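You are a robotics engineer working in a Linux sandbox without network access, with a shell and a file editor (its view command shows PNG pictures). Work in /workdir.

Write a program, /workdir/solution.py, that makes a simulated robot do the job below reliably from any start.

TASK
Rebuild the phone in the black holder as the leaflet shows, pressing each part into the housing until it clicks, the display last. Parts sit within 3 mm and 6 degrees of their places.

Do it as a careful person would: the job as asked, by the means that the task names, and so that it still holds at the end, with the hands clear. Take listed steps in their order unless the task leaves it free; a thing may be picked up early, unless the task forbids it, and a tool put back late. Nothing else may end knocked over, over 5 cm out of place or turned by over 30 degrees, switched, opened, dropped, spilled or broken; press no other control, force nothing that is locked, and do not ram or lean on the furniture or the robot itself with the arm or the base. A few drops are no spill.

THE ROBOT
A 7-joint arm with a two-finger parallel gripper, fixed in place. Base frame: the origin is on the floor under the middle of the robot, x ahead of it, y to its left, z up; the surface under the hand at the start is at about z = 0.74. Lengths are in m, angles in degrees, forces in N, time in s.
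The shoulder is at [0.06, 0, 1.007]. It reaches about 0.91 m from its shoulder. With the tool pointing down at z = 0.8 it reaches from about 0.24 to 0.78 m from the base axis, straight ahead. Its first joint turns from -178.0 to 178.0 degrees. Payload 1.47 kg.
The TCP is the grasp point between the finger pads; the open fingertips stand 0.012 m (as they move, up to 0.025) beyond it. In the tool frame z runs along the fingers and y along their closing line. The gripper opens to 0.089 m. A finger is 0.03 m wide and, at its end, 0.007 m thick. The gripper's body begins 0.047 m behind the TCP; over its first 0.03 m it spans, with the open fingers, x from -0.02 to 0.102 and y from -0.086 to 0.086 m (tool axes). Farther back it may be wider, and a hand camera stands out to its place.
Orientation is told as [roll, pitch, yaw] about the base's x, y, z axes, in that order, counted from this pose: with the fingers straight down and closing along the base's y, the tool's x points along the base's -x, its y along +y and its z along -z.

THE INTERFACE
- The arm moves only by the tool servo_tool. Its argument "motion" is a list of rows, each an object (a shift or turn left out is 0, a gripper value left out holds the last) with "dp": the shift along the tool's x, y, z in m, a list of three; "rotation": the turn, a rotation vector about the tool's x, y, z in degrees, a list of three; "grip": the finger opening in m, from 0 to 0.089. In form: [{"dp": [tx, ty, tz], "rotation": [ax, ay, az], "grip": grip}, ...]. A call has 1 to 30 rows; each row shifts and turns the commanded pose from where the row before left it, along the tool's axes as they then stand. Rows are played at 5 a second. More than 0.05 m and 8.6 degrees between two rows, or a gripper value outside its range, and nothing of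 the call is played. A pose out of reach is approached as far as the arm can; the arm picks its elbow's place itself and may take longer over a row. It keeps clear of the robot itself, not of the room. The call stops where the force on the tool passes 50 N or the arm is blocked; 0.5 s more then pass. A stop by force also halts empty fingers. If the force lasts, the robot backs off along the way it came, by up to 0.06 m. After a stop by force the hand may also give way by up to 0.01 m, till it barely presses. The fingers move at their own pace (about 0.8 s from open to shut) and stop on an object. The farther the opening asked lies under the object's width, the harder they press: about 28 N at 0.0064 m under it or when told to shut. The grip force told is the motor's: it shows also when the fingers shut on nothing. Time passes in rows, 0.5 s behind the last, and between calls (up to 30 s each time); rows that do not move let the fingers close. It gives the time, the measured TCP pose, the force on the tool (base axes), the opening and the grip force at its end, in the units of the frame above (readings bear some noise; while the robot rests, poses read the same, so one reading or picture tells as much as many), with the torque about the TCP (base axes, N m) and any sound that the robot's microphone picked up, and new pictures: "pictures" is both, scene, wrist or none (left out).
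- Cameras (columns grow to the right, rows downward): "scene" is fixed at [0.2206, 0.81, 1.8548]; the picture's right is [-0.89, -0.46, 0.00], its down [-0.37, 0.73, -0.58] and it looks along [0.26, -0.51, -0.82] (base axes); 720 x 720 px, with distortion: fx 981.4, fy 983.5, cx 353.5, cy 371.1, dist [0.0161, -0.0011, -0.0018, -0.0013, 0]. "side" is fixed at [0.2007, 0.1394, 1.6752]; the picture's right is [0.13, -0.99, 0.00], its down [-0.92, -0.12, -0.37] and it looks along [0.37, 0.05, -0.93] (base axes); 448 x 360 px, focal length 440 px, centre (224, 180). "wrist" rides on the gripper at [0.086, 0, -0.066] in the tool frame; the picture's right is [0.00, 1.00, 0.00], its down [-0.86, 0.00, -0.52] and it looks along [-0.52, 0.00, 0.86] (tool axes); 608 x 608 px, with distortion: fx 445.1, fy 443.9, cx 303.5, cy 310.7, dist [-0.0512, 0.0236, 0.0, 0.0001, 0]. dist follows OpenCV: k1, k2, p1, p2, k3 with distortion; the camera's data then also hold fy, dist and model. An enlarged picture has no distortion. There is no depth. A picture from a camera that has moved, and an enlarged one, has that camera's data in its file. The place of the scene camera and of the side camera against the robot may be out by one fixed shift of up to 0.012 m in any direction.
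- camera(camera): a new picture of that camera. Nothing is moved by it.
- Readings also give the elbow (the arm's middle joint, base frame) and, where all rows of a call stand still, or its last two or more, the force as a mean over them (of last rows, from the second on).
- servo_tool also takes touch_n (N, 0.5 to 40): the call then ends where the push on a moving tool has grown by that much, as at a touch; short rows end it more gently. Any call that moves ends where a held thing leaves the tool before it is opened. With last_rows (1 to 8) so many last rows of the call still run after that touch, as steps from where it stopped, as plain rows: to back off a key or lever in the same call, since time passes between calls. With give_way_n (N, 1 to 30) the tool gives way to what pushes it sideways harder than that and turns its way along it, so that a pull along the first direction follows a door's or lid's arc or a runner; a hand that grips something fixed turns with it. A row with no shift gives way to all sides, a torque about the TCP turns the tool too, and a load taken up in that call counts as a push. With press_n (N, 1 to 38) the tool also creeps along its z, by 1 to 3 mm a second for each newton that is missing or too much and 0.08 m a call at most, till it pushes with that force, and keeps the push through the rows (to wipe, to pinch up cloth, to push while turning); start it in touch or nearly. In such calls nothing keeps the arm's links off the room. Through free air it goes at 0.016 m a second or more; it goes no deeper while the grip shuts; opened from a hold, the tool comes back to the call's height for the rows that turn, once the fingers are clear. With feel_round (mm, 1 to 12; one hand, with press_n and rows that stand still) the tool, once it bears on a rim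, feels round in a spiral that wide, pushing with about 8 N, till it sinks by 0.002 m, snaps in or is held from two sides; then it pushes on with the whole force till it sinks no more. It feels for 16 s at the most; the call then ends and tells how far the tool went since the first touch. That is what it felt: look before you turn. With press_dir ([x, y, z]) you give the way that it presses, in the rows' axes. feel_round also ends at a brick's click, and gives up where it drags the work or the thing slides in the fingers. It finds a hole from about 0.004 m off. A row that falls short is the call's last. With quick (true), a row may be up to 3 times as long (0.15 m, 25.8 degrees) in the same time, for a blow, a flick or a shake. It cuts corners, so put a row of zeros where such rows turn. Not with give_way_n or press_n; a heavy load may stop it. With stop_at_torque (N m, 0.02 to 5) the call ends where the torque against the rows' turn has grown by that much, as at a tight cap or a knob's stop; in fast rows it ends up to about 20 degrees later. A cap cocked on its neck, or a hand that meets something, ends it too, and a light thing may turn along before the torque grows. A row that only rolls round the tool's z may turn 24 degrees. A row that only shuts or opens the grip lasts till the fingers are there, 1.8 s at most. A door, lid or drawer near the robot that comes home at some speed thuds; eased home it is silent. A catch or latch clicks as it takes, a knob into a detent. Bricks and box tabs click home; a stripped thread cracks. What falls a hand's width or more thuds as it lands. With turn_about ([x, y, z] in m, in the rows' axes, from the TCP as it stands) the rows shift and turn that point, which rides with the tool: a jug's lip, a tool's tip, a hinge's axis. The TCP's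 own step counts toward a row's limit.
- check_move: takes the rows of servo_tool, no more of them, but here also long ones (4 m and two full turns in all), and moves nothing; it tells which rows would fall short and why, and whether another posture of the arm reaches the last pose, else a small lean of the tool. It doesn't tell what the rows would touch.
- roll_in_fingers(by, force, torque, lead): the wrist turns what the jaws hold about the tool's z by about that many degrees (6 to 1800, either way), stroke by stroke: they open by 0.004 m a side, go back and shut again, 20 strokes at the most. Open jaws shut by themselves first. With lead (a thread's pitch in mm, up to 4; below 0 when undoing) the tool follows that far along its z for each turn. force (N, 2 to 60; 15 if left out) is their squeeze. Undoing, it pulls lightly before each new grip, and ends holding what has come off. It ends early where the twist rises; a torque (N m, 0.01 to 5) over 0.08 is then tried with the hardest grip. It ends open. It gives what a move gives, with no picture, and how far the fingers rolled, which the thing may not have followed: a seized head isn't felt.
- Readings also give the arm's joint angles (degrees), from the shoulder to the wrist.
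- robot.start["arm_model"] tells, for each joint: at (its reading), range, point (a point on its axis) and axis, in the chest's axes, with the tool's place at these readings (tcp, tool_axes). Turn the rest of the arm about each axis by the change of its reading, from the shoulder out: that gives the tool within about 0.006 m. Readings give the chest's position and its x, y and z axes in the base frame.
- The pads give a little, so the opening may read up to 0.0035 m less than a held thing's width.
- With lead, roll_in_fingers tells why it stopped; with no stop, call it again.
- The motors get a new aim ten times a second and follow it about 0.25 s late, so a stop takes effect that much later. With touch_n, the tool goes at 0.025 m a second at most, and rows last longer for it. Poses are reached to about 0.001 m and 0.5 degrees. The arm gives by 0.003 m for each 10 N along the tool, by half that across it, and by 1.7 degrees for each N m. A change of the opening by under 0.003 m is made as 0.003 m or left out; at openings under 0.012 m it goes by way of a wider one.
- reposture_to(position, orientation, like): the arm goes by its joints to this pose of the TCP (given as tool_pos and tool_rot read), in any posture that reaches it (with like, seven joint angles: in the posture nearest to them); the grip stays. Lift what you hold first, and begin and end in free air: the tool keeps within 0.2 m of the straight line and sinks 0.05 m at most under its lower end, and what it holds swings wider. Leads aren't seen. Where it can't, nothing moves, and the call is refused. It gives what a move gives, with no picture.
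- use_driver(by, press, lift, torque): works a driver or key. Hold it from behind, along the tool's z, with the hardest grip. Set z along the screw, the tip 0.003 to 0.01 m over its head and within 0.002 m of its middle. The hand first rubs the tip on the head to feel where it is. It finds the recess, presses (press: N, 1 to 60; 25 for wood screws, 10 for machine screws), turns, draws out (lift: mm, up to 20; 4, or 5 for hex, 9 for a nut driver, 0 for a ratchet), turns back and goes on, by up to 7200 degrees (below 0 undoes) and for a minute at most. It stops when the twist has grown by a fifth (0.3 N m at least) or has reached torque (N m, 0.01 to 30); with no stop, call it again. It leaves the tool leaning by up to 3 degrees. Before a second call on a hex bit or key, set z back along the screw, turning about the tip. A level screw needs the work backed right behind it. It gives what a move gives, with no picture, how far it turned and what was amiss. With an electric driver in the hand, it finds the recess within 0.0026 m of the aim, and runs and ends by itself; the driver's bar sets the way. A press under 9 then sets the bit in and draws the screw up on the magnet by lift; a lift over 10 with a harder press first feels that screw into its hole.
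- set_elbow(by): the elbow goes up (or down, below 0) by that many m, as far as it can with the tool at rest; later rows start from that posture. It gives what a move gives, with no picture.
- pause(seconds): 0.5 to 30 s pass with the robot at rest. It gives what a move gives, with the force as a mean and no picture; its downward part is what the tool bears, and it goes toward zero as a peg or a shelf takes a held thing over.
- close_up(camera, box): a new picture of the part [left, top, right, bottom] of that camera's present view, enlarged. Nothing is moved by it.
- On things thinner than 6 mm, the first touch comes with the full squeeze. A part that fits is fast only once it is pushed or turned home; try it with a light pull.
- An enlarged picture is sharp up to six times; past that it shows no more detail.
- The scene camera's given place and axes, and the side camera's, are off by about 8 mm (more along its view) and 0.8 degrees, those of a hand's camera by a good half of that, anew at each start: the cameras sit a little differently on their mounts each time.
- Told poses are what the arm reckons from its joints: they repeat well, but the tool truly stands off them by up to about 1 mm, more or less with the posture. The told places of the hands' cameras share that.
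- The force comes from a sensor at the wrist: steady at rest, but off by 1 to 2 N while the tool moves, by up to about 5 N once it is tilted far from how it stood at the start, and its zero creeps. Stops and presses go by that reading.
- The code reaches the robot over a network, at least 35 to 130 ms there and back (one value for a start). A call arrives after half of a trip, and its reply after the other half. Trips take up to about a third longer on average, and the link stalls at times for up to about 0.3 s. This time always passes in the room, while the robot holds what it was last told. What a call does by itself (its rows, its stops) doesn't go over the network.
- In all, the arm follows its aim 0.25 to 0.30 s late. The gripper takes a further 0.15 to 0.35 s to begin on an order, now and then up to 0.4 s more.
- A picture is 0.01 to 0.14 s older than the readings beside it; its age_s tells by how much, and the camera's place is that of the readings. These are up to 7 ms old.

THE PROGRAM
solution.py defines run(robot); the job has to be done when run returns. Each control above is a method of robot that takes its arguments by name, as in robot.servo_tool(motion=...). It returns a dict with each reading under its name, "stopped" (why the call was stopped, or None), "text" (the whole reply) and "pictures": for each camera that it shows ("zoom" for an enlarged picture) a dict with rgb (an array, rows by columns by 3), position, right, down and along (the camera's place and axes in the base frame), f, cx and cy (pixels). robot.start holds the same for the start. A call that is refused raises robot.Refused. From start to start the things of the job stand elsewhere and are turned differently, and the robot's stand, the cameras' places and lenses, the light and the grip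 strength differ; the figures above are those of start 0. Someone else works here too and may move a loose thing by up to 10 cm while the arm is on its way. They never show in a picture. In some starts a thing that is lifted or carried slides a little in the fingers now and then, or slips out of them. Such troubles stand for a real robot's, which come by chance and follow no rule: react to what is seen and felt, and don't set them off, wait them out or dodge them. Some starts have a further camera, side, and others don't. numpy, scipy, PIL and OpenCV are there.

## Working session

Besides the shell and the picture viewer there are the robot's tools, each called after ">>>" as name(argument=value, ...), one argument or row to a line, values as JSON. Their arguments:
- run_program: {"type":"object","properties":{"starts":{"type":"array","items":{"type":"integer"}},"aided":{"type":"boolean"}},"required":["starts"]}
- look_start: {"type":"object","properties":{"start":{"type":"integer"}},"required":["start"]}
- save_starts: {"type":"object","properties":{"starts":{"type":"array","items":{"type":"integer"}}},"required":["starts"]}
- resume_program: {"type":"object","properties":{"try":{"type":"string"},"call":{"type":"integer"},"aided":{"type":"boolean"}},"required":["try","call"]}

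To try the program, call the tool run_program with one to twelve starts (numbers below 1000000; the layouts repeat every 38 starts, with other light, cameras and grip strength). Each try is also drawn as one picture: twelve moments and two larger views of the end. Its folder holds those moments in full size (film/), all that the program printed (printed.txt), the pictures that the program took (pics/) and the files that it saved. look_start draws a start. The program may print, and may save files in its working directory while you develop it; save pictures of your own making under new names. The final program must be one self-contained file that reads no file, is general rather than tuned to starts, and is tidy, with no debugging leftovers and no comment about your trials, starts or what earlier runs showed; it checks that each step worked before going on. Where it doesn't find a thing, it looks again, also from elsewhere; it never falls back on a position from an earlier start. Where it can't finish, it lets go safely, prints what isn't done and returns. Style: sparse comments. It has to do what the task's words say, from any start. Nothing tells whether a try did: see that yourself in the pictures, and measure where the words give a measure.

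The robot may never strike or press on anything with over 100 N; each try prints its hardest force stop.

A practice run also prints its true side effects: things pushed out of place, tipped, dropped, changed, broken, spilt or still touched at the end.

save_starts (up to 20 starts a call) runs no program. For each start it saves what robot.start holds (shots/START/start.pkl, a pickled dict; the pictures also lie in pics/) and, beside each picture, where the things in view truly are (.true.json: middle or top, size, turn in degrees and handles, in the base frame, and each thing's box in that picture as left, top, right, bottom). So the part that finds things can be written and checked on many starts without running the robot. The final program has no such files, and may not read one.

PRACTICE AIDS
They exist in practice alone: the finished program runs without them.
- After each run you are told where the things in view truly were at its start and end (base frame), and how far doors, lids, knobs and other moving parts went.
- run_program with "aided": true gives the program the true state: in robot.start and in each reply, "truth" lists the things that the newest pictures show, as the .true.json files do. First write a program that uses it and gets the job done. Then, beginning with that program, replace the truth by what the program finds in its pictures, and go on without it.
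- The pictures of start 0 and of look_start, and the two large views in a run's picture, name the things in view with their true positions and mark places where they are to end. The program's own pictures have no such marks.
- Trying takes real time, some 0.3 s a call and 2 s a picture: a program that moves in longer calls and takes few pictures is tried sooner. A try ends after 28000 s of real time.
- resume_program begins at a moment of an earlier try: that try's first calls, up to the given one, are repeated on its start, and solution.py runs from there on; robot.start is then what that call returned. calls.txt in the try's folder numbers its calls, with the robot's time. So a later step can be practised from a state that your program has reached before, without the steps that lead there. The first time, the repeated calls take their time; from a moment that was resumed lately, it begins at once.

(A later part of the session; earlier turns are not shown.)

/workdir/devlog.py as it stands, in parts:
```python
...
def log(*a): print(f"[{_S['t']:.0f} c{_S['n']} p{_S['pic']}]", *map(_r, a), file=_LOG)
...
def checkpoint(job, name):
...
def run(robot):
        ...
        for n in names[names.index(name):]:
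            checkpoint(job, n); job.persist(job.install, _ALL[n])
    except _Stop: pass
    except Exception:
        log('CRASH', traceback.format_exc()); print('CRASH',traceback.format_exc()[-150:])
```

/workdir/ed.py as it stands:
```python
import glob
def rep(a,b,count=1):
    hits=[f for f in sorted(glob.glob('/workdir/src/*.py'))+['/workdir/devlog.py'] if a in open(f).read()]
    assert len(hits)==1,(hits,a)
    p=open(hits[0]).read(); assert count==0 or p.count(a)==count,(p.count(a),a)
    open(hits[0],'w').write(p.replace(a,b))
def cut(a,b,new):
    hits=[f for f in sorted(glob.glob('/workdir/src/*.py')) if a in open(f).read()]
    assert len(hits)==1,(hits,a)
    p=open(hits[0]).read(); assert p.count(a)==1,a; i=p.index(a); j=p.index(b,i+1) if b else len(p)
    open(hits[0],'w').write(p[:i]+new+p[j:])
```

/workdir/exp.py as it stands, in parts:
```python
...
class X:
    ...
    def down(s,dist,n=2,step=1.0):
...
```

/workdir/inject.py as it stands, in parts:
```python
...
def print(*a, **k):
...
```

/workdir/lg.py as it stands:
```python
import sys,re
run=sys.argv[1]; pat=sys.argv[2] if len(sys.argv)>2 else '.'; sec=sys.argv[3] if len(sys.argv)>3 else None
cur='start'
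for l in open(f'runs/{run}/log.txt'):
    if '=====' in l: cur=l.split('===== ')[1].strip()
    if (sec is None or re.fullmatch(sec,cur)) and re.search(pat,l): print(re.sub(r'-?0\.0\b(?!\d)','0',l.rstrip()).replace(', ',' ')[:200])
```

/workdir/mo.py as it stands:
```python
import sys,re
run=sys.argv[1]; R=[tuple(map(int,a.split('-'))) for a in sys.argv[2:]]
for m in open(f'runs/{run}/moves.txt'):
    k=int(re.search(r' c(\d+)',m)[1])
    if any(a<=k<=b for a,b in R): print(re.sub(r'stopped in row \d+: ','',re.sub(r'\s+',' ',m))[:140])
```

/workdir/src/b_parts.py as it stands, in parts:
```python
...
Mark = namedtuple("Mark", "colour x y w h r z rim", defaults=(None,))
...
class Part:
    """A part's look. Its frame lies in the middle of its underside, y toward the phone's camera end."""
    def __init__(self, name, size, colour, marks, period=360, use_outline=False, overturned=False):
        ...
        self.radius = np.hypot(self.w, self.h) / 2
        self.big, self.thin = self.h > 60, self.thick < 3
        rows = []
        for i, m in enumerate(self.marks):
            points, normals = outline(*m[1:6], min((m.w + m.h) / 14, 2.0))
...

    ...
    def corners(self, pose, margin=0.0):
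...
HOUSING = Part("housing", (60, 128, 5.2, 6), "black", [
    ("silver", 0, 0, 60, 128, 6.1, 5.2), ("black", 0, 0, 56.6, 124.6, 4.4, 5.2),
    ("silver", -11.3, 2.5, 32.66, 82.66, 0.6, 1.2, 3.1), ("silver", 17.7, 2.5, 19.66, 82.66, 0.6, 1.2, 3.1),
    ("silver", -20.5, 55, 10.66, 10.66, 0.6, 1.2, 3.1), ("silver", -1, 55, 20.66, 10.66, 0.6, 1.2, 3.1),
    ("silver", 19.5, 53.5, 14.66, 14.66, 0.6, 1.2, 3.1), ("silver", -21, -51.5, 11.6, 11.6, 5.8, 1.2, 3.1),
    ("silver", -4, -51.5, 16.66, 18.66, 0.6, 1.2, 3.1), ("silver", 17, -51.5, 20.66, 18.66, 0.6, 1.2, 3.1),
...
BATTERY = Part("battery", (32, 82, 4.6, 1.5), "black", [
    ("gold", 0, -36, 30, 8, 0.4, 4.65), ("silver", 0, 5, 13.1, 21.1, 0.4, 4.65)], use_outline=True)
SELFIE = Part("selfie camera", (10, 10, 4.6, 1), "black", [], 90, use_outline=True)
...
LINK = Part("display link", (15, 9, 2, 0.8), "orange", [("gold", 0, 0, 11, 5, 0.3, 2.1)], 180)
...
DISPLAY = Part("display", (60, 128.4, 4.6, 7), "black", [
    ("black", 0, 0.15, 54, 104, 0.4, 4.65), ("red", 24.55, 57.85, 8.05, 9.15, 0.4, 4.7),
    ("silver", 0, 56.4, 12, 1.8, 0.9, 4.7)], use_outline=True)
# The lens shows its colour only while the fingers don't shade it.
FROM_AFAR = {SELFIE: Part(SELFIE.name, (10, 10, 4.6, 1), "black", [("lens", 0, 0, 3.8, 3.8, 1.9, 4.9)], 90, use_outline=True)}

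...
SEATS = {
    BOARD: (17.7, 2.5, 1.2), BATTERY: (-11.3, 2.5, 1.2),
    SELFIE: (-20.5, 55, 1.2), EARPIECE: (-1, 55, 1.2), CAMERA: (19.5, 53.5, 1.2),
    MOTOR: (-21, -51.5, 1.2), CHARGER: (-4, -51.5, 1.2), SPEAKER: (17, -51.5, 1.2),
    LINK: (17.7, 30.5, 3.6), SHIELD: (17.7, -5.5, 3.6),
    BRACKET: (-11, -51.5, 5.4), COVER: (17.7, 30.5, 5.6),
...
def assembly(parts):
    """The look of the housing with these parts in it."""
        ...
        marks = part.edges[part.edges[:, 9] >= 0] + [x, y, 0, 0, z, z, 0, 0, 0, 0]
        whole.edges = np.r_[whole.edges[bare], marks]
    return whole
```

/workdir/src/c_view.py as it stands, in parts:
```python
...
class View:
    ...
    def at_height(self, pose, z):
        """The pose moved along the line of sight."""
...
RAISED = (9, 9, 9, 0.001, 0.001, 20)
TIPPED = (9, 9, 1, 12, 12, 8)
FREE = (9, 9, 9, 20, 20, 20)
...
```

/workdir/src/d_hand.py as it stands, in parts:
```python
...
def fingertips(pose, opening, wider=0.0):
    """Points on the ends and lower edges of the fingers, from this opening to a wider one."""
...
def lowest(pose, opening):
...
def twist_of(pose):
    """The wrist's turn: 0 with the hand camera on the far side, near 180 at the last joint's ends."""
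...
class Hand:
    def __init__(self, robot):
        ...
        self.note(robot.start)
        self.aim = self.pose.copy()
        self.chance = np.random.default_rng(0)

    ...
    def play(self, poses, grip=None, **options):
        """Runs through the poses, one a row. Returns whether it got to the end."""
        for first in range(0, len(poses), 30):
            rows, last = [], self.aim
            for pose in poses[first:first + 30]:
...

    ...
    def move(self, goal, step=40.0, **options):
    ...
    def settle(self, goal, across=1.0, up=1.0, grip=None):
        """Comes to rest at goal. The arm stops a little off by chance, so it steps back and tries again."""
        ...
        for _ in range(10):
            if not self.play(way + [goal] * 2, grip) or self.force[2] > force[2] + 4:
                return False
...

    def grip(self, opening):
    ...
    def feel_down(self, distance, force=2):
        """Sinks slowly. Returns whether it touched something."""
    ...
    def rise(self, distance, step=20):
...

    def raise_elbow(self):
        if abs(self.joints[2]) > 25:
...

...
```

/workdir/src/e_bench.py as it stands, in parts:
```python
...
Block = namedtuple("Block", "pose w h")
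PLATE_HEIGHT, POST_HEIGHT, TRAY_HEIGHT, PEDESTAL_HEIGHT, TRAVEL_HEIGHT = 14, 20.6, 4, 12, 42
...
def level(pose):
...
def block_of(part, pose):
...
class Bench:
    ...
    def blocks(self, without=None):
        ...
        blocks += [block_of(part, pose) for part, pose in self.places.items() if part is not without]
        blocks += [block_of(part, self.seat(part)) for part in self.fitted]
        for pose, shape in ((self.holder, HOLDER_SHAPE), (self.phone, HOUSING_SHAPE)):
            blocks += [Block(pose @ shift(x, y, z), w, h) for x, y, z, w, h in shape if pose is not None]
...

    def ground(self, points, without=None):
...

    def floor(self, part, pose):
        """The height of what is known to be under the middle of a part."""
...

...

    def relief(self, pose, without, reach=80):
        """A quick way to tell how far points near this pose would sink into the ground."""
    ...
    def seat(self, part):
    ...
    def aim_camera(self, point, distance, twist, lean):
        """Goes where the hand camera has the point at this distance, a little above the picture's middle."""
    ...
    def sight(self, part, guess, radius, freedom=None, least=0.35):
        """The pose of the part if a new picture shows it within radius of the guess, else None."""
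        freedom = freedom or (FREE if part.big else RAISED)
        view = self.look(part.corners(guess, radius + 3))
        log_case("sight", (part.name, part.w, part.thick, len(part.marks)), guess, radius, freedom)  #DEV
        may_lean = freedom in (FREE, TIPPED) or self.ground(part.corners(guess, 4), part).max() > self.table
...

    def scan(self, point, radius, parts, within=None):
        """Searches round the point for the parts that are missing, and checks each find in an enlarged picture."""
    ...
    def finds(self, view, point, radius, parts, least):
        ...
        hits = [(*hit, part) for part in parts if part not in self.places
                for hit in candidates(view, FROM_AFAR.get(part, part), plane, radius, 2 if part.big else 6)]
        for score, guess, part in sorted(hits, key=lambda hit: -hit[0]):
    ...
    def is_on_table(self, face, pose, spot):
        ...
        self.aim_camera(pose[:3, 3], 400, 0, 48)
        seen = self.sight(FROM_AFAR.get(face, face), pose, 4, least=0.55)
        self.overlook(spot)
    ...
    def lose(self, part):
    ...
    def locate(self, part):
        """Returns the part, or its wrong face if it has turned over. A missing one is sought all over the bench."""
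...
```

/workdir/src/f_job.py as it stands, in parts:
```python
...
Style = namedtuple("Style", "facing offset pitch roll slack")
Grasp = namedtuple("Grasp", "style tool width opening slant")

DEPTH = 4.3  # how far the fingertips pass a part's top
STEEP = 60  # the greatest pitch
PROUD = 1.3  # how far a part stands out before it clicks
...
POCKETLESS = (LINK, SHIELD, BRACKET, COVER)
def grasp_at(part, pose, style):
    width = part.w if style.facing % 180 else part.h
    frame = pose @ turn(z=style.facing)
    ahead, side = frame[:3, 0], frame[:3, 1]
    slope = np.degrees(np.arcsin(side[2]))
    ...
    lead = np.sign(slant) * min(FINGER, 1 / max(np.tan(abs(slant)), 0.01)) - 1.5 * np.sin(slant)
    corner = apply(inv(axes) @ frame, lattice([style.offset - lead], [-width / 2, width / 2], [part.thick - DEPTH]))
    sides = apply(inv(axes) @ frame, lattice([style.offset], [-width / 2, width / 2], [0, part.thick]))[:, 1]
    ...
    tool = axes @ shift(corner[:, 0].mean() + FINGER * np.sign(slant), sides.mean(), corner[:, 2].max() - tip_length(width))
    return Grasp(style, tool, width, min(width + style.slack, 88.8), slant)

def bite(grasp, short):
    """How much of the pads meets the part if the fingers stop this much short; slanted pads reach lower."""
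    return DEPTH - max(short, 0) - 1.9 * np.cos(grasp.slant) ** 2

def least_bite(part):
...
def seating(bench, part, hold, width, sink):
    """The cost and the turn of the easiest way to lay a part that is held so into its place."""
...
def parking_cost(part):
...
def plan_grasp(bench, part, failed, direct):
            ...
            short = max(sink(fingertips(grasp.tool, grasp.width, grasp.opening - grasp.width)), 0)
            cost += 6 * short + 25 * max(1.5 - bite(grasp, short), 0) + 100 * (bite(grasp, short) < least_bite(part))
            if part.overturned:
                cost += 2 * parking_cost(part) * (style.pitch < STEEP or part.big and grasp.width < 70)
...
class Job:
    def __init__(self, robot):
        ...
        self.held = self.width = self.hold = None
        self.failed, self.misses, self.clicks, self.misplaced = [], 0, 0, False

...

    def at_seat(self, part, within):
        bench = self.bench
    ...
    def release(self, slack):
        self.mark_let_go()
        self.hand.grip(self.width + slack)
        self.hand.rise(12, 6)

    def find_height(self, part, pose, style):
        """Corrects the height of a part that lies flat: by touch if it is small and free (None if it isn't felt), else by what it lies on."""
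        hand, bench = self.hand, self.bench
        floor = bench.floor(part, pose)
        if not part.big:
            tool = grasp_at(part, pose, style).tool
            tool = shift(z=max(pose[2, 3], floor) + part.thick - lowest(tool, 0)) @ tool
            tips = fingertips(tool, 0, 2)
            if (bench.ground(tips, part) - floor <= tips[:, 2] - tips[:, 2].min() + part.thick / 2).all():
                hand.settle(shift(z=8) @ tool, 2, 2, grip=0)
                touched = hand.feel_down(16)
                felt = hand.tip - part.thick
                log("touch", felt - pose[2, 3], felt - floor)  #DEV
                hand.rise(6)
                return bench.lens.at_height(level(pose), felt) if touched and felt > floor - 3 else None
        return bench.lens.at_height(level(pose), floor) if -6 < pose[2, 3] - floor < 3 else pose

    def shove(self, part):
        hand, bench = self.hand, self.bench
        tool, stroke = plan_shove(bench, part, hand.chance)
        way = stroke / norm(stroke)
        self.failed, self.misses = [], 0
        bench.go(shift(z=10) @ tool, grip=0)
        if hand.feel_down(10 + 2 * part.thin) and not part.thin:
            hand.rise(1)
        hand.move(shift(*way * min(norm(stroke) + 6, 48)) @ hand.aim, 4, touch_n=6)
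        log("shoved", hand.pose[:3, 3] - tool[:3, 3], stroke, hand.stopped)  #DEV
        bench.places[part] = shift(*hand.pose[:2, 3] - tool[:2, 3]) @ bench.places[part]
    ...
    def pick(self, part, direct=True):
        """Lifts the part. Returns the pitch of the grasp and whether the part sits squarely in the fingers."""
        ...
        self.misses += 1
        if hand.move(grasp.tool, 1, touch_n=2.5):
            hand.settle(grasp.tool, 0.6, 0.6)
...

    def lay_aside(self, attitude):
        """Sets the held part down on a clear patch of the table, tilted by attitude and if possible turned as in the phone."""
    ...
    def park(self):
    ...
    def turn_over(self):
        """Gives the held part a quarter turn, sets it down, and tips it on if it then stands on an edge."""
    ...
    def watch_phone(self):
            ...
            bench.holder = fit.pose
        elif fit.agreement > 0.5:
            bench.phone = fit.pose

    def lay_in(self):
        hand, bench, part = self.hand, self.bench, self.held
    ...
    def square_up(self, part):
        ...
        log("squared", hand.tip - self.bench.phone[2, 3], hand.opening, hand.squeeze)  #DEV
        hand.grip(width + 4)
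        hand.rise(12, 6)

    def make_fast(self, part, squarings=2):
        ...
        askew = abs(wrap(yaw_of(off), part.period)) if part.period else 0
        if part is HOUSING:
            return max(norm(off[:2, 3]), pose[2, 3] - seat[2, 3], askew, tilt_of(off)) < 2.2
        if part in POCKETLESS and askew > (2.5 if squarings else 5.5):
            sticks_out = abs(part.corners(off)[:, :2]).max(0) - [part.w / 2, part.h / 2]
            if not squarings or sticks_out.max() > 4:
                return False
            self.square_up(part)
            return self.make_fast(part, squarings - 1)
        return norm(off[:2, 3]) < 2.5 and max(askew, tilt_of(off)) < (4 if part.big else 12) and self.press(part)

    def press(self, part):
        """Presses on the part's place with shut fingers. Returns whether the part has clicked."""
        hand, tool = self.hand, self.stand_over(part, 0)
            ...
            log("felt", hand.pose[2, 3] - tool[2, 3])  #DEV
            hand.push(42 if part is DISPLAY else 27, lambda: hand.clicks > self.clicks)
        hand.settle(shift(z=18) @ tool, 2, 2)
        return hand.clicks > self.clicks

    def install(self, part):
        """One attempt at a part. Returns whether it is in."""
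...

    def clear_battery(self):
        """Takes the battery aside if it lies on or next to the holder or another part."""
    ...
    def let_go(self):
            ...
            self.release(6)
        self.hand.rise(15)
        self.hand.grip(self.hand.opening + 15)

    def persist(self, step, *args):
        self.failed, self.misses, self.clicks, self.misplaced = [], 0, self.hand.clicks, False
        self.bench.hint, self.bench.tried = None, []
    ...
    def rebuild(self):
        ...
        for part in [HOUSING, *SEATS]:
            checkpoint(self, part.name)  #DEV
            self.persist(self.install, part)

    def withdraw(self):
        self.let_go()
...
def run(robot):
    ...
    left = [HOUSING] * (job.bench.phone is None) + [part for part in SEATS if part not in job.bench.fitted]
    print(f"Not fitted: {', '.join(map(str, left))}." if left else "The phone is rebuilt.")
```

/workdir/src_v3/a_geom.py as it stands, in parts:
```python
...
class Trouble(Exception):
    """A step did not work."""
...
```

```bash
cd /workdir && python mo.py 039_start12 288-305 322-345; echo; python mo.py 039_start18 546-556; python lg.py 039_start12 plan 'vibration motor' | head -3;  python lg.py 039_start18 plan 'link cover' | head -2; python q5.py 039_start12 82 86 88 89 039_start18 120 122 123
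```

```text
[377.2 c290] [763.4 -26.4 789.6] tip 763.75 tw -88 F [-0.18 -0.08 -0.23] g 14.1 7.3 [ 0 63 -9 50 15 69 80] 
[379.2 c292] [763.7 -26.4 786. ] tip 760.13 tw -88 F [-0.3 -0.1 0.5] g 14.1 7.2 [ 0 63 -9 50 15 69 80] the force on the tool changed by as m
[380.8 c293] [763.7 -26.5 786.1] tip 760.18 tw -88 F [-0.17 -0.2 0.18] g 17.6 0.0 [ 0 63 -9 50 15 69 80] 
[382.0 c294] [763.8 -26.5 798.8] tip 772.91 tw -88 F [-0.2 -0.3 -0.4] g 17.6 0.0 [ 0 62 -9 50 15 70 80] 
[383.3 c296] [763.6 -29.1 795.4] tip 771.75 tw -88 F [-0.05 -0.15 -0.48] g 0.0 22.4 [ 3 62 -12 52 11 68 83] 
[384.7 c297] [763.2 -28.9 794.2] tip 770.55 tw -88 F [ 0.04 -0.11 -0.44] g 0.0 22.7 [ 3 61 -12 52 11 67 83] 
[385.9 c298] [763.1 -28.9 794.1] tip 770.45 tw -88 F [ 0.02 -0.09 -0.47] g 0.0 22.7 [ 3 61 -12 52 11 67 83] 
[388.9 c299] [763.5 -29. 786.4] tip 762.75 tw -88 F [ 0. -0.2 0.2] g 0.0 22.3 [ 3 62 -12 52 11 67 83] the force on the tool changed by as mu
[390.1 c300] [764. -29. 786.2] tip 762.53 tw -88 F [-1.07 -0.05 3.37] g 0.0 22.2 [ 3 62 -12 52 12 66 83] 
[391.3 c301] [764.5 -28.9 786. ] tip 762.31 tw -88 F [-2.37 -0.5 6.84] g 0.0 22.1 [ 3 62 -12 52 11 66 83] 
[392.5 c302] [764.5 -28.9 785.9] tip 762.21 tw -88 F [-3.7 0.27 9.45] g 0.0 22.0 [ 3 62 -12 52 12 66 83] 
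[393.7 c303] [764.1 -28.7 784.7] tip 761.02 tw -88 F [-4.09 0. 12.38] g 0.0 21.6 [ 3 62 -12 52 11 66 83] snap 
[394.7 c304] [763.5 -29. 790.2] tip 766.56 tw -88 F [-0.4 -0.2 -0.7] g 0.0 22.4 [ 3 62 -12 51 11 68 84] 
[395.9 c305] [763. -28.9 803.2] tip 779.59 tw -88 F [-0.18 -0.14 -0.34] g 0.0 22.6 [ 3 61 -12 51 11 69 84] 
[422.0 c323] [ 631.5 -263. 795.4] tip 769.63 tw 115 F [ 0. -0.2 -0.2] g 10.9 7.1 [ -42 46 21 82 -11 58 -110] 
[425.5 c324] [657. 15.4 795.2] tip 769.43 tw 88 F [-0.4 0. -0.3] g 10.9 6.5 [-20 39 24 96 -12 49 -83] 
[426.7 c325] [657. 14.9 792.9] tip 767.13 tw 88 F [-0.29 -0.2 -0.27] g 10.9 6.4 [-20 39 24 96 -12 48 -83] 
[428.1 c328] [657.9 15.8 791. ] tip 765.23 tw 88 F [-0.2 -0.07 -0.3 ] g 10.9 6.8 [-20 39 24 96 -12 48 -83] 
[429.6 c329] [657.7 15.7 791. ] tip 765.23 tw 88 F [-0.37 -0.2 -0.46] g 10.9 7.1 [-20 39 24 96 -12 48 -83] 
[431.0 c330] [658.3 15. 790.9] tip 765.13 tw 88 F [-0.25 -0.18 -0.28] g 10.9 7.4 [-20 39 24 95 -12 48 -83] 
[432.4 c331] [657.8 15.2 790.9] tip 765.06 tw 89 F [-0.48 -0.19 -0.4 ] g 10.9 6.3 [-20 40 24 95 -12 49 -83] 
[433.8 c332] [658.7 15.5 791.4] tip 765.52 tw 89 F [-0.21 -0.13 -0.31] g 10.9 7.2 [-20 40 24 95 -12 49 -83] 
[435.2 c333] [658.4 15. 791. ] tip 765.21 tw 88 F [-0.37 -0.22 -0.39] g 10.9 7.3 [-20 39 24 96 -12 48 -83] 
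[436.6 c334] [657.8 15.8 790.9] tip 765.17 tw 88 F [-0.25 -0.2 -0.31] g 10.9 7.2 [-20 39 24 96 -12 48 -83] 
[438.0 c335] [658.1 15. 791. ] tip 765.14 tw 88 F [-0.33 -0.12 -0.26] g 10.9 7.3 [-20 39 24 96 -12 48 -83] 
[439.4 c336] [657.9 15.4 791.4] tip 765.54 tw 89 F [-0.22 -0.27 -0.31] g 10.9 7.1 [-20 39 24 96 -12 48 -83] 
[441.8 c338] [659. 15.4 785.4] tip 759.54 tw 89 F [ 2.5 -0.6 -0.3] g 10.9 6.2 [-20 40 24 96 -12 47 -83] the force on the tool changed by as 
[443.4 c339] [658.2 15.8 784.9] tip 759.1 tw 89 F [ 1.16 -0.82 -0.27] g 15.2 0.1 [-20 40 24 96 -13 48 -83] 
[444.6 c340] [658. 16. 797.3] tip 771.52 tw 89 F [-0.5 -0.1 -0.8] g 15.2 0.0 [-20 39 24 96 -12 49 -83] 
[446.0 c342] [659.3 12.9 795.2] tip 771.56 tw 89 F [-0.17 -0.01 -0.61] g 0.0 20.3 [-16 38 21 95 -17 49 -78] 
[447.2 c343] [659.3 12.7 795.2] tip 771.56 tw 89 F [-0.31 0.08 -0.41] g 0.0 19.7 [-16 38 21 95 -17 49 -78] 
[448.9 c344] [659.7 12.8 791.7] tip 768.06 tw 89 F [-0.3 -0.1 0.1] g 0.0 20.5 [-16 39 21 95 -17 49 -78] the force on the tool changed by as 
[450.1 c345] [659.4 13.4 803.4] tip 779.72 tw 89 F [-0.33 -0.03 -0.48] g 0.0 20.4 [-16 38 21 94 -17 51 -78] 

[748.4 c546] [692.5 122.1 790.7] tip 766.18 tw 79 F [-0.69 0.65 -0.1 ] g 22.8 7.4 [ -2 47 17 80 -15 55 -70] 
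[750.0 c549] [691.4 122.7 789.7] tip 765.18 tw 79 F [-0.64 0.65 -0.11] g 22.8 7.9 [ -2 47 17 81 -15 55 -70] 
[751.8 c551] [691.2 122.9 786.1] tip 761.62 tw 78 F [-1.4 0.7 0.4] g 22.8 7.7 [ -2 47 17 81 -15 54 -70] the force on the tool changed by as 
[753.2 c552] [690.7 122.9 785.9] tip 761.5 tw 78 F [-1.99 0.44 0.03] g 26.5 0.0 [ -2 47 17 81 -15 55 -70] 
[754.5 c553] [691.8 122.9 798.6] tip 774.22 tw 78 F [-0.5 0.6 -0.2] g 26.9 0.1 [ -2 46 18 81 -15 56 -70] 
[756.1 c555] [691.5 121.9 808.7] tip 784.35 tw 79 F [-0.6 0.9 -0.4] g 26.9 0.0 [ -2 45 18 80 -15 57 -71] 
[758.1 c556] [691. 124.4 815.8] tip 790.05 tw 78 F [-0.5 0.9 -0.4] g 48.1 0.0 [ 10 48 10 72 -26 68 -61] 
[396 c305 p82] plan vibration motor [12.34 [180 0 6 1 10]] [630.98 -265.62 750.11 0 0 -90.06]
[409 c312 p83] plan vibration motor [12.34 [180 0 6 1 10]] [631.36 -265.36 752.52 0 0 -90.06]
[450 c345 p89] plan vibration motor [50.84 [180 0 60 1 10]] [659.95 12.82 759.83 0 0 -89.89]
[717 c527 p116] plan link cover [8.06 [180 0 0 1 10]] [584.19 366.0 754.07 0 0 -95.3]
[732 c534 p117] plan link cover [8.06 [180 0 0 1 10]] [584.64 364.92 753.65 0 0 -95.33]
039_start12 82 ('main camera', 14, 4.8, 2) 1.0 [-0.06  0.3  -0.   -0.   -0.    0.25]
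039_start12 88 ('vibration motor', 11, 4.2, 1) 0.98 [ 0.08 -0.1   0.15  1.4  -1.4  -0.  ]
039_start12 89 ('vibration motor', 11, 4.2, 1) 0.44 [ 9.03 -2.06 -0.   -0.    0.   -0.  ]
039_start18 122 ('link cover', 17, 0.8, 3) 0.96 [-0.31  0.08 -0.06 -8.63  0.66 -0.13]
039_start18 123 ('link cover', 17, 0.8, 3) 0.4 [ 4.28  0.87 -0.   -0.    0.   -1.54]
```

View /workdir/m.png

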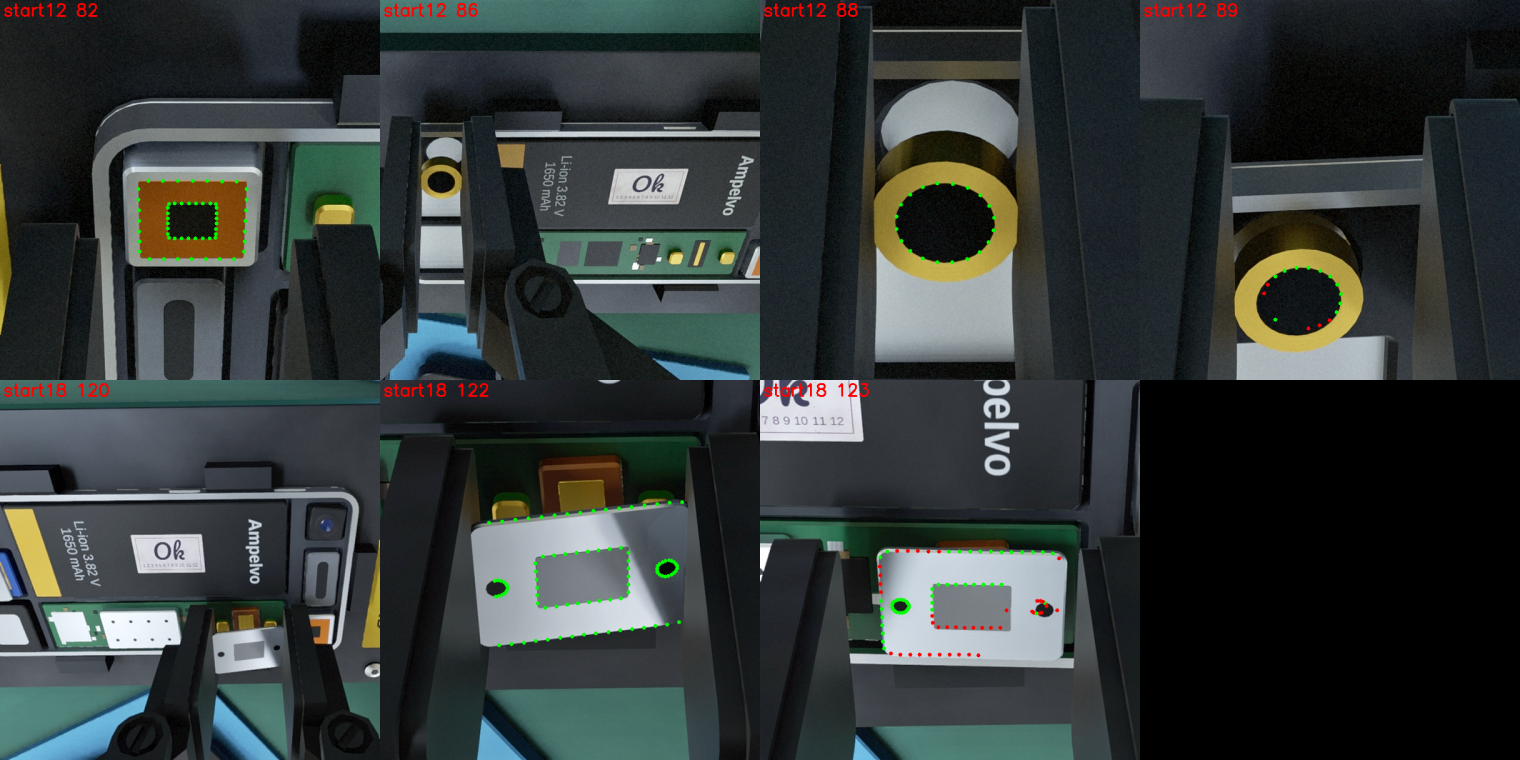

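```bash
cd /workdir && python lg.py 039_start16 . 'motor bracket' | head -14; python mo.py 039_start16 484-500; python lg.py 040_start8 'X trial' | awk 'NR%9==0' | cut -c1-190
```

```text
[614 c470 p108] ===== motor bracket
[614 c470 p108] plan motor bracket [15.35 [180 0 18 1 10]] [547.62 588.71 752.64 0 0 -117.41]
[622 c475 p109] sight motor bracket [[1.0 [-0.09 0.38 0.74 0 0 0.05]]]
[627 c477 p109] touch -0.28 7.91
[628 c478 p109] plan motor bracket [15.35 [180 0 18 1 10]] [547.94 588.5 753.1 0 0 -117.36]
[630 c481 p110] sight motor bracket [[0.99 [-0.22 0.08 0 0 0 0.01]]]
[635 c484 p110] depth 4.2 2.48 [-0.01 1.74 -0.69]
[639 c486 p110] TROUBLE the motor bracket slipped out
[647 c493 p112] sight motor bracket [[1.0 [-1.42 0.24 -6.67 0 0 1.48]]]
[647 c493 p112] found motor bracket 0.8 [634.34 567.31 744.51 0 0 -168.82]
[647 c493 p112] plan motor bracket [128.35 [180 12.0 42 1 5]] [634.34 567.31 744.51 0 0 -168.82]
[654 c496 p113] sight motor bracket [[0.98 [-1.16 -0.54 0.87 0 0 0.05]]]
[657 c498 p113] touch 6.75 6.95
[658 c499 p113] plan motor bracket [48.63 [180 12.0 42 1 10]] [636.42 568.16 752.14 0 0 -168.77]
[635.4 c484] [550.3 591.9 777.4] tip 749.62 tw 12 F [-0.01 1.74 -0.69] g 22.0 0.0 [ 41 64 16 56 -13 43 -9] 
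[637.5 c485] [550.2 592. 777.7] tip 749.94 tw 13 F [ 0.01 1.85 -0.49] g 11.5 11.4 [ 41 64 16 56 -13 43 -9] 
[638.8 c486] [550.6 591.1 792.4] tip 764.72 tw 13 F [ 0.3 1.4 -2.4] g 9.2 7.0 [ 41 63 16 57 -13 44 -9] 
[639.8 c487] [549.4 592. 807. ] tip 779.32 tw 12 F [-0.1 2.4 -2.5] g 9.2 6.5 [ 41 61 16 57 -13 46 -9] 
[641.5 c488] [549.6 592. 807.2] tip 779.48 tw 12 F [ 0.02 1.9 -1.17] g 23.9 0.2 [ 41 62 16 57 -13 46 -9] 
[642.3 c489] [550.6 591.7 811.2] tip 783.47 tw 12 F [-0.1 1.5 -1. ] g 23.9 0.0 [ 41 61 16 56 -13 46 -9] 
[645.7 c490] [ 506.9 537.3 1093.7] tip 1076.45 tw 0 F [ 0.6 2. -0.8] g 88.7 0.1 [38 24 17 76 -9 53 5] 
[647.0 c491] [ 506.9 537.4 1093.3] tip 1076.06 tw 0 F [ 0.64 1.82 -1.07] g 88.7 0.0 [38 24 17 76 -9 53 5] 
[652.2 c494] [640.9 568.7 802.8] tip 775.48 tw -33 F [ 2. 0.4 -0.9] g 36.7 0.0 [ 56 66 -15 58 -29 28 65] 
[654.3 c495] [640.9 568.7 798.4] tip 771.08 tw -33 F [ 1.97 0.45 -1.16] g 36.7 0.1 [ 56 66 -15 57 -29 27 65] 
[655.6 c497] [641. 568.3 781.5] tip 753.83 tw -33 F [-1.88 -1.49 3.42] g 6.5 0.0 [ 56 69 -15 56 -29 27 66] the force on the tool passed its 
[657.0 c498] [640.3 568.2 780.7] tip 752.94 tw -33 F [ 1.9 0.3 -0.3] g 31.1 0.0 [ 56 69 -15 56 -29 27 66] the force on the tool changed by a
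[657.8 c499] [640.1 568.3 786.2] tip 758.47 tw -33 F [ 1.6 0.6 -1.5] g 31.1 0.1 [ 56 68 -15 56 -29 28 65] 
[660.0 c500] [641.5 568.8 786.7] tip 758.76 tw -33 F [ 1.94 0.52 -1.15] g 22.0 0.0 [ 56 68 -15 56 -29 28 65] 
[684 c518 p19] X trial display link 0 3.67 0 0.19 [0.18 -0.59 -0.01 3.13 -0.4 -0.09] [0.53 0.13 1.9 0.1 -0.2 0.09] 4.0 [19.2 9.2 13.2 0.1]
[825 c637 p37] X trial display link 0 2.57 1 0.2 [0.27 0.15 -0.06 0.12 -0.04 -0.09] [0.26 -0.26 1.5 -0.1 -0.2 0.08] 1.5 [10 9.2 10.4 0]
[962 c754 p55] X trial display link 42 2.82 0 0.12 [0.69 -0.03 0.21 -1.19 -4.68 0.52] [0.47 -0.11 0.4 0.07 0 0.07] 4.0 [19.2 9.2 13.2 0.1]
[1114 c882 p74] X trial link cover 0 4.54 1 0.39 [0.21 0.68 0.5 2.57 -0.7 -0.53] [0.31 0.19 3.1 0.1 0 -0.32] 4.0 [24.4 22.8 27.2 0]
[1246 c997 p92] X trial link cover 0 2.94 0 0.05 [0.33 -0.02 0.42 0.08 -2.37 1.07] [0.09 -0.31 1.7 0 0 0.05] 4.0 [32.4 23.2 26.4 0.1]
[1386 c1119 p110] X trial link cover 42 3.47 1 -0.42 [0.13 -0.72 0.61 0.49 -1.51 0.17] [-0.08 -0.42 1.2 0 0 -0.15] 4.0 [24.4 22.8 26.4 0.1]
[1551 c1255 p129] X trial shield can 0 4.37 0 -0.26 [-1.01 -0.07 0.45 0.66 2.5 -0.09] [0.23 0.18 2.9 0 0 -0.01] 4.0 [25.6 16.0 20.4 0.2]
[1697 c1381 p147] X trial shield can 0 3.27 1 -0.23 [-0.81 -0.21 0.31 -0.16 -2.35 -0.05] [-0.08 0.11 0.4 0 -0.1 0] 1.5 [17.2 16.0 17.6 0.1]
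[1831 c1498 p165] X trial shield can 42 4.39 0 -0.17 [-0.78 -0.38 0.88 -0.98 0.24 -0.19] [0.02 0.22 0.51 0.1 0.15 0.24] 4.0 [25.6 16.0 20.4 0]
[1962 c1613 p183] X trial shield can 42 3.19 1 0 [-0.46 0.08 -0.12 0.24 -0.98 0.23] [0.42 -0.29 2.7 0 -0.07 -0.37] 1.5 [16.4 16.0 18.4 0]
[2113 c1741 p202] X trial motor bracket 0 3.8 0 -0.09 [-0.68 -1.4 0.07 -0.44 3.07 -0.24] [-0.15 0.12 3.19 0.2 -0.1 -0.14] 1.5 [42.4 32.0 33.2 0]
[2253 c1863 p220] X trial motor bracket 0 2.9 1 0.48 [-0.2 0.15 0.29 -1.39 0.42 -0.45] [-0.07 -0.47 2.7 0 0.1 0.22] 1.5 [33.2 32.0 33.6 0.1]Exception ignored on flushing sys.stdout:
BrokenPipeError: [Errno 32] Broken pipe
```

```bash
cd /workdir && cp -r src src_v4pre && cat > t10.py <<'E'
import re,glob,ast,numpy as np
T=[];H=[]
for d in sorted(glob.glob('runs/032*')+glob.glob('runs/039*')):
    L=open(d+'/log.txt').readlines()
    for i,l in enumerate(L):
        w=l.split('] ',1)[-1]
        if w.startswith('touch') and 'start16' not in d and 'start17' not in d: T.append(float(w.split()[1]))
        if w.startswith('put') and 'sight housing' in L[i+1]:
            s=max(ast.literal_eval(L[i+1].split('housing ')[1])); v=s[1]; H.append((s[0],v[2],round(v[2]+abs(v[3])*1.117+abs(v[4])*.52,2)))
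print(np.percentile(T,[0,1,5,50,95,99,100])); print(H)
E
python t10.py
```

```text
[-3.08   -1.788  -1.29   -0.07    1.24    1.6536  1.94  ]
[(0.91, 0.34, 0.37), (0.88, 0.43, 0.6), (0.89, 0.33, 0.37), (0.9, 0.05, 0.09), (0.89, 0.15, 0.2), (0.89, -0.11, -0.02), (0.9, -0.02, 0.02), (0.91, 0.11, 0.13), (0.88, 0.49, 0.51), (0.9, 0.07, 0.16), (0.9, 0.11, 0.2), (0.88, -0.04, 0.02), (0.94, 0.15, 0.23), (0.92, 0.32, 0.32), (0.93, 0.15, 0.21), (0.94, 0.08, 0.24), (0.93, 0.52, 0.52), (0.95, -0.04, 0.03), (0.92, 0.27, 0.33), (0.97, 0.13, 0.25), (0.94, 0.2, 0.48), (0.92, 0.15, 0.26), (0.95, 0.45, 0.9)]
```

```bash
cd /workdir && cat > e.py <<'E'
from ed import *
# --- assembly with marks
rep('''        whole.edges = np.r_[whole.edges[bare], marks]
''','''        whole.edges = np.r_[whole.edges[bare], marks]
        face = Mark(part.colour, 0, 0, part.w, part.h, part.r, part.thick)
        whole.marks = whole.marks + [m._replace(x=m.x + x, y=m.y + y, z=m.z + z) for m in [face, *part.marks]]
''')
rep('''        freedom = freedom or (FREE if part.big else RAISED)
''','''        freedom = freedom or (FREE if part.big else RAISED)
        part = assembly(self.fitted) if part is HOUSING else part
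''')
rep('''    def scan(self, point, radius, parts, within=None):''','''    def from_afar(self, part):
        return assembly(self.fitted) if part is HOUSING else SELFIE_IN_LIGHT if part is SELFIE else part

    def scan(self, point, radius, parts, within=None):''')
rep('FROM_AFAR.get(part, part)','self.from_afar(part)',0)
rep('FROM_AFAR.get(face, face)','self.from_afar(face)',0)
rep('''FROM_AFAR = {SELFIE: Part(SELFIE.name, (10, 10, 4.6, 1), "black", [("lens", 0, 0, 3.8, 3.8, 1.9, 4.9)], 90, use_outline=True)}''',
'''SELFIE_IN_LIGHT = Part(SELFIE.name, (10, 10, 4.6, 1), "black", [("lens", 0, 0, 3.8, 3.8, 1.9, 4.9)], 90, use_outline=True)''')
rep('''        self.big, self.thin = self.h > 60, self.thick < 3
''','''        self.big, self.thin = self.h > 60, self.thick < 3
        self.flimsy = self.thin and not self.big
''')
rep('''        blocks += [block_of(part, self.seat(part)) for part in self.fitted]
''','''        for part in self.fitted * (self.phone is not None):
            blocks.append(block_of(part, self.seat(part)))
            blocks += [Block(self.seat(part) @ shift(m.x, m.y, m.z), m.w, m.h) for m in part.marks if m.z > part.thick + 1]
''')
cut('''    def floor(self, part, pose):''','''    def relief(''','''    def floor(self, part, pose, which=max):
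        """The height of what is known to be under the middle of a part."""
        return which(self.ground(apply(pose, lattice([-2, 2], [-2, 2], [0])), part))

    def could_lie(self, part, pose):
        """Whether a part that seems to be at this pose is neither sunk in nor afloat."""
        doubt = 4 + norm(pose[:3, 3] - self.lens.pose[:3, 3]) / 100
        highest = max(self.floor(part, pose), self.table + PEDESTAL_HEIGHT) + 4
        return part.big or self.floor(part, pose, min) - doubt < pose[2, 3] < highest + doubt

''')
# --- hand
rep('''        self.aim = self.pose.copy()
        self.chance''','''        self.aim, self.free = self.pose.copy(), self.force
        self.chance''')
rep('''        for first in range(0, len(poses), 30):
''','''        if "touch_n" in options:
            self.free = self.force
        for first in range(0, len(poses), 30):
''')
rep('''            if not self.play(way + [goal] * 2, grip) or''','''            if not self.play(way + [goal] * 2, grip) or''')
rep('''    def raise_elbow(self):''','''    def come_free(self):
        """Rises, easing away from whatever the fingers rub on, since they would drag it up."""
        for _ in range(3):
            side = (self.force - self.free)[:2]
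            if norm(side) > 0.35:
                self.play([shift(*0.7 * side / norm(side), 0.7) @ self.aim] * 3)
                log("eased", side, self.force - self.free)  #DEV
        self.rise(12, 6)

    def raise_elbow(self):''')
# --- grasps
rep('''"style tool width opening slant")''','''"style tool width opening slant depth")''')
rep('''DEPTH = 4.3  # how far the fingertips pass a part's top
''','''# How far the fingertips pass a part's top. A flimsy one is held near the tips, since it falls the last of its way.
DEPTH, FLIMSY_DEPTH = 4.3, 3.1
''')
rep('''    frame = pose @ turn(z=style.facing)
''','''    depth = FLIMSY_DEPTH if part.flimsy else DEPTH
    frame = pose @ turn(z=style.facing)
''')
rep('[part.thick - DEPTH]','[part.thick - depth]')
rep('min(width + style.slack, 88.8), slant)','min(width + style.slack, 88.8), slant, depth)')
rep('return DEPTH - max(short, 0)','return grasp.depth - max(short, 0)')
rep('''            cost += 6 * short + 25 * max(1.5 - bite(grasp, short), 0) + 100 * (bite(grasp, short) < least_bite(part))
''','''            purchase = bite(grasp, short)
            cost += 6 * short + 25 * max((1.1 if part.flimsy else 1.5) - purchase, 0) + 100 * (purchase < least_bite(part))
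''')
cut('''        self.failed, self.misses, self.clicks, self.misplaced = [], 0, 0, False''','''    def at_seat(''','''        self.failed, self.misses, self.clicks, self.misplaced = [], 0, 0, None
        self.doubtful = []

    # ------------------------------------------------------------ taking and carrying

    def held_pose(self):
        return self.hand.pose @ inv(self.hold)

    def mark_let_go(self):
        part, pose = self.held, level(self.held_pose())
        self.bench.places[part] = lying(*pose[:2, 3], self.bench.floor(part, pose), yaw_of(pose))
        self.held = self.misplaced = None

    def check_hold(self):
        hand, part = self.hand, self.held
        if min(hand.opening, hand.squeeze) < 1:
            self.mark_let_go()
            if not self.at_seat(part, 3):
                self.bench.lose(part)
            raise Trouble(f"the {part} slipped out")
        if hand.opening < self.width - 2.5:
            raise Trouble(f"the {part} turned in the fingers")

    def has_clicked(self, part):
        return part in SEATS and self.hand.clicks > self.clicks

''')
rep('''        self.hand.grip(self.width + slack)
        self.hand.rise(12, 6)
''','''        self.hand.grip(self.width + slack)
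        self.hand.come_free()
''')
cut('''    def find_height(''','''    def shove(''','''    def find_height(self, part, pose, style):
        """Corrects the height of a part that lies flat: by touch if it is small and free, else by what it lies on.
        Returns None if it isn't felt."""
        hand, bench = self.hand, self.bench
        floor = bench.floor(part, pose)
        if part in POCKETLESS and self.at_seat(part, 4):
            floor = max(floor, bench.seat(part)[2, 3] + PROUD)
        elif not part.big:
            top = max(pose[2, 3], floor) + part.thick
            tool = grasp_at(part, pose, style).tool
            tool = shift(z=top - lowest(tool, 0)) @ tool
            tips = fingertips(tool, 0, 2)
            if (bench.ground(tips, part) - floor <= tips[:, 2] - tips[:, 2].min() + part.thick / 2).all():
                hover = max(8, bench.table + PEDESTAL_HEIGHT + 9 - top)
                hand.grip(0)
                hand.settle(shift(z=hover) @ tool, 2, 2)
                touched = hand.feel_down(hover + 8)
                felt = hand.tip - part.thick
                log("touch", felt - pose[2, 3], felt - floor)  #DEV
                hand.rise(hover - 2)
                if not touched or felt < bench.floor(part, pose, min) - 3:
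                    return None
                if felt < pose[2, 3] + 4.5:
                    return bench.lens.at_height(level(pose), felt)
        return bench.lens.at_height(level(pose), floor) if -6 < pose[2, 3] - floor < 3 else pose

''')
cut('''        if hand.move(grasp.tool, 1, touch_n=2.5):''','''    def lay_aside(''','''        arrived = hand.move(grasp.tool, 1, touch_n=2.5) and hand.settle(grasp.tool, 0.6, 0.4 if part.flimsy else 0.6)
        purchase = bite(grasp, hand.pose[2, 3] - grasp.tool[2, 3])
        log("depth", grasp.depth - hand.pose[2, 3] + grasp.tool[2, 3], purchase, hand.force)  #DEV
        if purchase < -1:
            raise Trouble(f"something is in the fingers' way at the {part}")
        if purchase < 1.5 and not arrived:
            hand.play([shift(z=-1) @ hand.aim] * 2)
        # Fingers that shut in one go knock the part askew.
        hand.grip(grasp.width + 1.2)
        hand.grip(grasp.width - 3)
        if part.big and purchase > 1.5:
            hand.grip(grasp.width - 6.2)
        self.held, self.width, self.hold = part, grasp.width, inv(pose) @ hand.pose
        if self.has_clicked(part):
            raise Trouble(f"the {part} clicked in as it was gripped")
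        hand.rise(15, 6)
        if not part.overturned and part is not BATTERY and tilt_of(pose) < 5 and pose[2, 3] > bench.floor(part, pose) + 4:
            bench.pedestals += [Block(level(pose), part.w - 3, part.h - 3)] * (not self.at_seat(part, 30))
        self.check_hold()
        self.failed, self.misses = self.failed[:-1], 0
        del bench.places[part]
        self.look_in_hand()
        return grasp.style.pitch, flat or part.big and grasp.style.roll == 1

    def look_in_hand(self):
        part, guess = self.held, self.held_pose()
        pose = self.bench.sight(part, guess, *((8, FREE, 0.55) if part.big else (4, TIPPED, 0.45 if part.marks else 0.7)))
        if pose is not None:
            if not part.big and gap(guess, pose)[1] < 25:
                # A small part rights itself as it is set down.
                pose = shift(*(pose - guess)[:3] @ [0, 0, part.thick / 2, 1]) @ guess
            self.hold = inv(pose) @ self.hand.pose

''')
rep('''        elif fit.agreement > 0.5:
''','''        elif fit.agreement > 0.5 and fit.pose[2, 3] < bench.holder[2, 3] + PLATE_HEIGHT + 2.5:
''')
rep('''    def lay_in(self):''','''    def lies_in_holder(self, pose):
        off = inv(self.bench.holder @ shift(z=PLATE_HEIGHT)) @ pose
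        return max(norm(off[:2, 3]), abs(yaw_of(off)), HOUSING.corners(off)[:, 2].max() - HOUSING.thick) < 2.5

    def check_phone(self):
        """Looks whether the phone has been pulled out of the holder, and if so has it laid in again."""
        bench = self.bench
        bench.aim_camera(bench.phone[:3, 3], 230, np.clip(twist_of(self.hand.pose), -95, 95), 0)
        pose = bench.sight(HOUSING, bench.phone, 15, least=0.6)
        if pose is not None and self.lies_in_holder(pose):
            bench.phone = level(pose)
        elif pose is not None:
            bench.phone, bench.places[HOUSING], self.misplaced = None, pose, HOUSING
            raise Trouble("the phone has left its place in the holder")

    def lay_in(self):''')
rep('''        hand.grip(width + 4)
        hand.rise(12, 6)
''','''        hand.grip(width + 4)
        hand.come_free()
''')
cut('''        if part is HOUSING:
            return max(norm''','''    def press(''','''        if part is HOUSING:
            return self.lies_in_holder(pose)
        sticks_out = (abs(part.corners(off)[:, :2]).max(0) - [part.w / 2, part.h / 2]).max()
        # The link lies too low between its neighbours to be squared up.
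        if part in POCKETLESS and part is not LINK and squarings and askew > 3 and sticks_out < 4 and not self.has_clicked(part):
            self.square_up(part)
            return self.make_fast(part, squarings - 1)
        limit = 4 if part.big else 12
        straight = askew < (5.2 if part in POCKETLESS else limit) and tilt_of(off) < limit
        return straight and norm(off[:2, 3]) < 2.5 and self.press(part)

''')
rep('lambda: hand.clicks > self.clicks)','lambda: self.has_clicked(part))')
rep('''        return hand.clicks > self.clicks
''','''        return self.has_clicked(part)
''')
cut('''    def install(self, part):''','''    def clear_battery(''','''    def fetch(self, part):
        """Brings the part to its place. Returns False if it had to be set down or turned over on the way."""
        bench = self.bench
        face = bench.locate(part)
        if face is not part:
            if self.pick(face)[0] == STEEP and (self.width > 70 or not face.big):
                self.turn_over()
            else:
                self.park()
            return False
        if self.misplaced is part or not self.at_seat(part, 8):
            square = self.pick(part)[1]
            cost, yaw = seating(bench, part, self.hold, self.width, bench.relief(bench.seat(part), part))
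            if not square or cost > parking_cost(part):
                self.park()
                return False
            self.hold = turn(z=yaw) @ self.hold
            self.lay_in()
        return True

    def install(self, part):
        """One attempt at a part. Returns whether it is in."""
        bench = self.bench
        if part is not HOUSING and bench.phone is None and not self.install(HOUSING):
            return False
        if not (self.has_clicked(part) or self.fetch(part)):
            return False
        if not self.make_fast(part):
            if not self.has_clicked(part):
                self.misplaced = part
                if part not in (HOUSING, DISPLAY):
                    self.check_phone()
                raise Trouble(f"the {part} did not go in")
            self.doubtful.append(part)
        pose = bench.places.pop(part, None)
        if part is HOUSING:
            bench.phone = level(pose)
        else:
            bench.fitted.append(part)
        return True

    def secure_phone(self):
        if self.bench.phone is None:
            return self.install(HOUSING)
        self.check_phone()
        return True

''')
rep('''        self.hand.rise(15)
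        self.hand.grip(self.hand.opening + 15)''','''        else:
            self.hand.come_free()
        self.hand.grip(self.hand.opening + 15)''')
rep('''[], 0, self.hand.clicks, False''','''[], 0, self.hand.clicks, None''')
rep('''            checkpoint(self, part.name)  #DEV
''','''            checkpoint(self, part.name)  #DEV
            if part is DISPLAY:
                self.persist(self.secure_phone)
''')
rep('''checkpoint(job, n); job.persist''','''checkpoint(job, n)
            if n == 'display': job.persist(job.secure_phone)
            job.persist''')
rep('''    print(f"Not fitted: {', '.join(map(str, left))}." if left else "The phone is rebuilt.")''','''    print(f"Not fitted: {', '.join(map(str, left))}." if left else "The phone is rebuilt.")
    for part in job.doubtful:
        print(f"The {part} clicked in, but was not seen to sit straight.")
''')
E
python e.py && python build.py && grep -n "FROM_AFAR\|DEPTH" -r src q2.py off.py q1.py inject.py | head -20; cat inject.py; sed -n 1,20p q2.py
```

```text
src/f_job.py:11:DEPTH, FLIMSY_DEPTH = 4.3, 3.1
src/f_job.py:22:    depth = FLIMSY_DEPTH if part.flimsy else DEPTH
q2.py:7:PARTS.update({(p.name,p.w,p.thick,len(p.marks)):p for p in [*PARTS.values(),*FROM_AFAR.values(),*sum(WRONG_FACES.values(),[])]})

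# development only: drops each part once on its way to the phone
_rng = np.random.default_rng(); _done = set(); _lay, _persist = Job.lay_in, Job.persist
def _lay_in(self):
    h, b, part = self.hand, self.bench, self.held
    if part not in _done:
        _done.add(part); up = lambda p: shift(z=b.table + 28 - lowest(p, h.opening)) @ p
        h.move(up(h.aim)); way = h.line(up(b.seat(part) @ self.hold), 25); f = _rng.uniform(0.05, 1.05)
        a, c = to_polar(h.aim), to_polar(way[-1]); h.move(from_polar(*a + (c - a) * min(f, 1)), 25)
        h.grip(self.width + 8); h.move(from_polar(*a + (c - a) * min(f + _rng.uniform(0, .3), 1)), 25); h.grip(self.width - 5)
        log('INJECT', f); self.check_hold()
    _lay(self)
def _pers(self, step, *args):
    try: _persist(self, step, *args)
    except Trouble as t:
        log('FAILED', t); _print('FAILED', args); self.let_go()
        if args[0] is HOUSING: raise
Job.lay_in, Job.persist = _lay_in, _pers
_print = print
def print(*a, **k):
    if k or 'CRASH' in str(a): _print(*a, **k)
from off import *
import sys
from collections import defaultdict
from multiprocessing import Pool
cv2.setNumThreads(1)
PARTS={p.name:p for p in [HOLDER,HOUSING,*SEATS]}
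PARTS.update({(p.name,p.w,p.thick,len(p.marks)):p for p in [*PARTS.values(),*FROM_AFAR.values(),*sum(WRONG_FACES.values(),[])]})
def one(c):
    run,n,st,name,q=c; v=VV(run,n); _,_,guess,radius,freedom=pickle.load(open(f'runs/{run}/c{n}.pkl','rb')); p=PARTS[name]
    if st.startswith('hand') and not p.big: freedom=TIPPED
    a=examine(v,p,guess,freedom); d=to_vector(inv(guess)@a.pose)
    return [a.quality,norm(d[:2]),d[2],norm(d[3:5])]
if __name__=='__main__':
    C=[c for c in pickle.load(open('cases.pkl','rb')) if c[2] in sys.argv[1].split(',') and c[3] in PARTS]
    D=defaultdict(list)
    for c,r in zip(C,Pool(2).map(one,C)): D[c[3],c[2]].append((r,c))
    pickle.dump(D,open('q2.pkl','wb'))
    for nm in list(PARTS)[:15]:
        print(f'{nm[:12]:13}',end='')
        for st in sys.argv[1].split(','):
```

```bash
cd /workdir && sed -i 's/\*FROM_AFAR.values()/SELFIE_IN_LIGHT/' q2.py && cat > e.py <<'E'
from ed import *
rep('''            if not self.play(way + [goal] * 2, grip) or''','''            guard = {"touch_n": 8} if goal[2, 3] < self.aim[2, 3] - 4 else {}
            if not self.play(way + [goal] * 2, grip, **guard) or''')
E
python e.py && python build.py
```

```text
(no output)
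```

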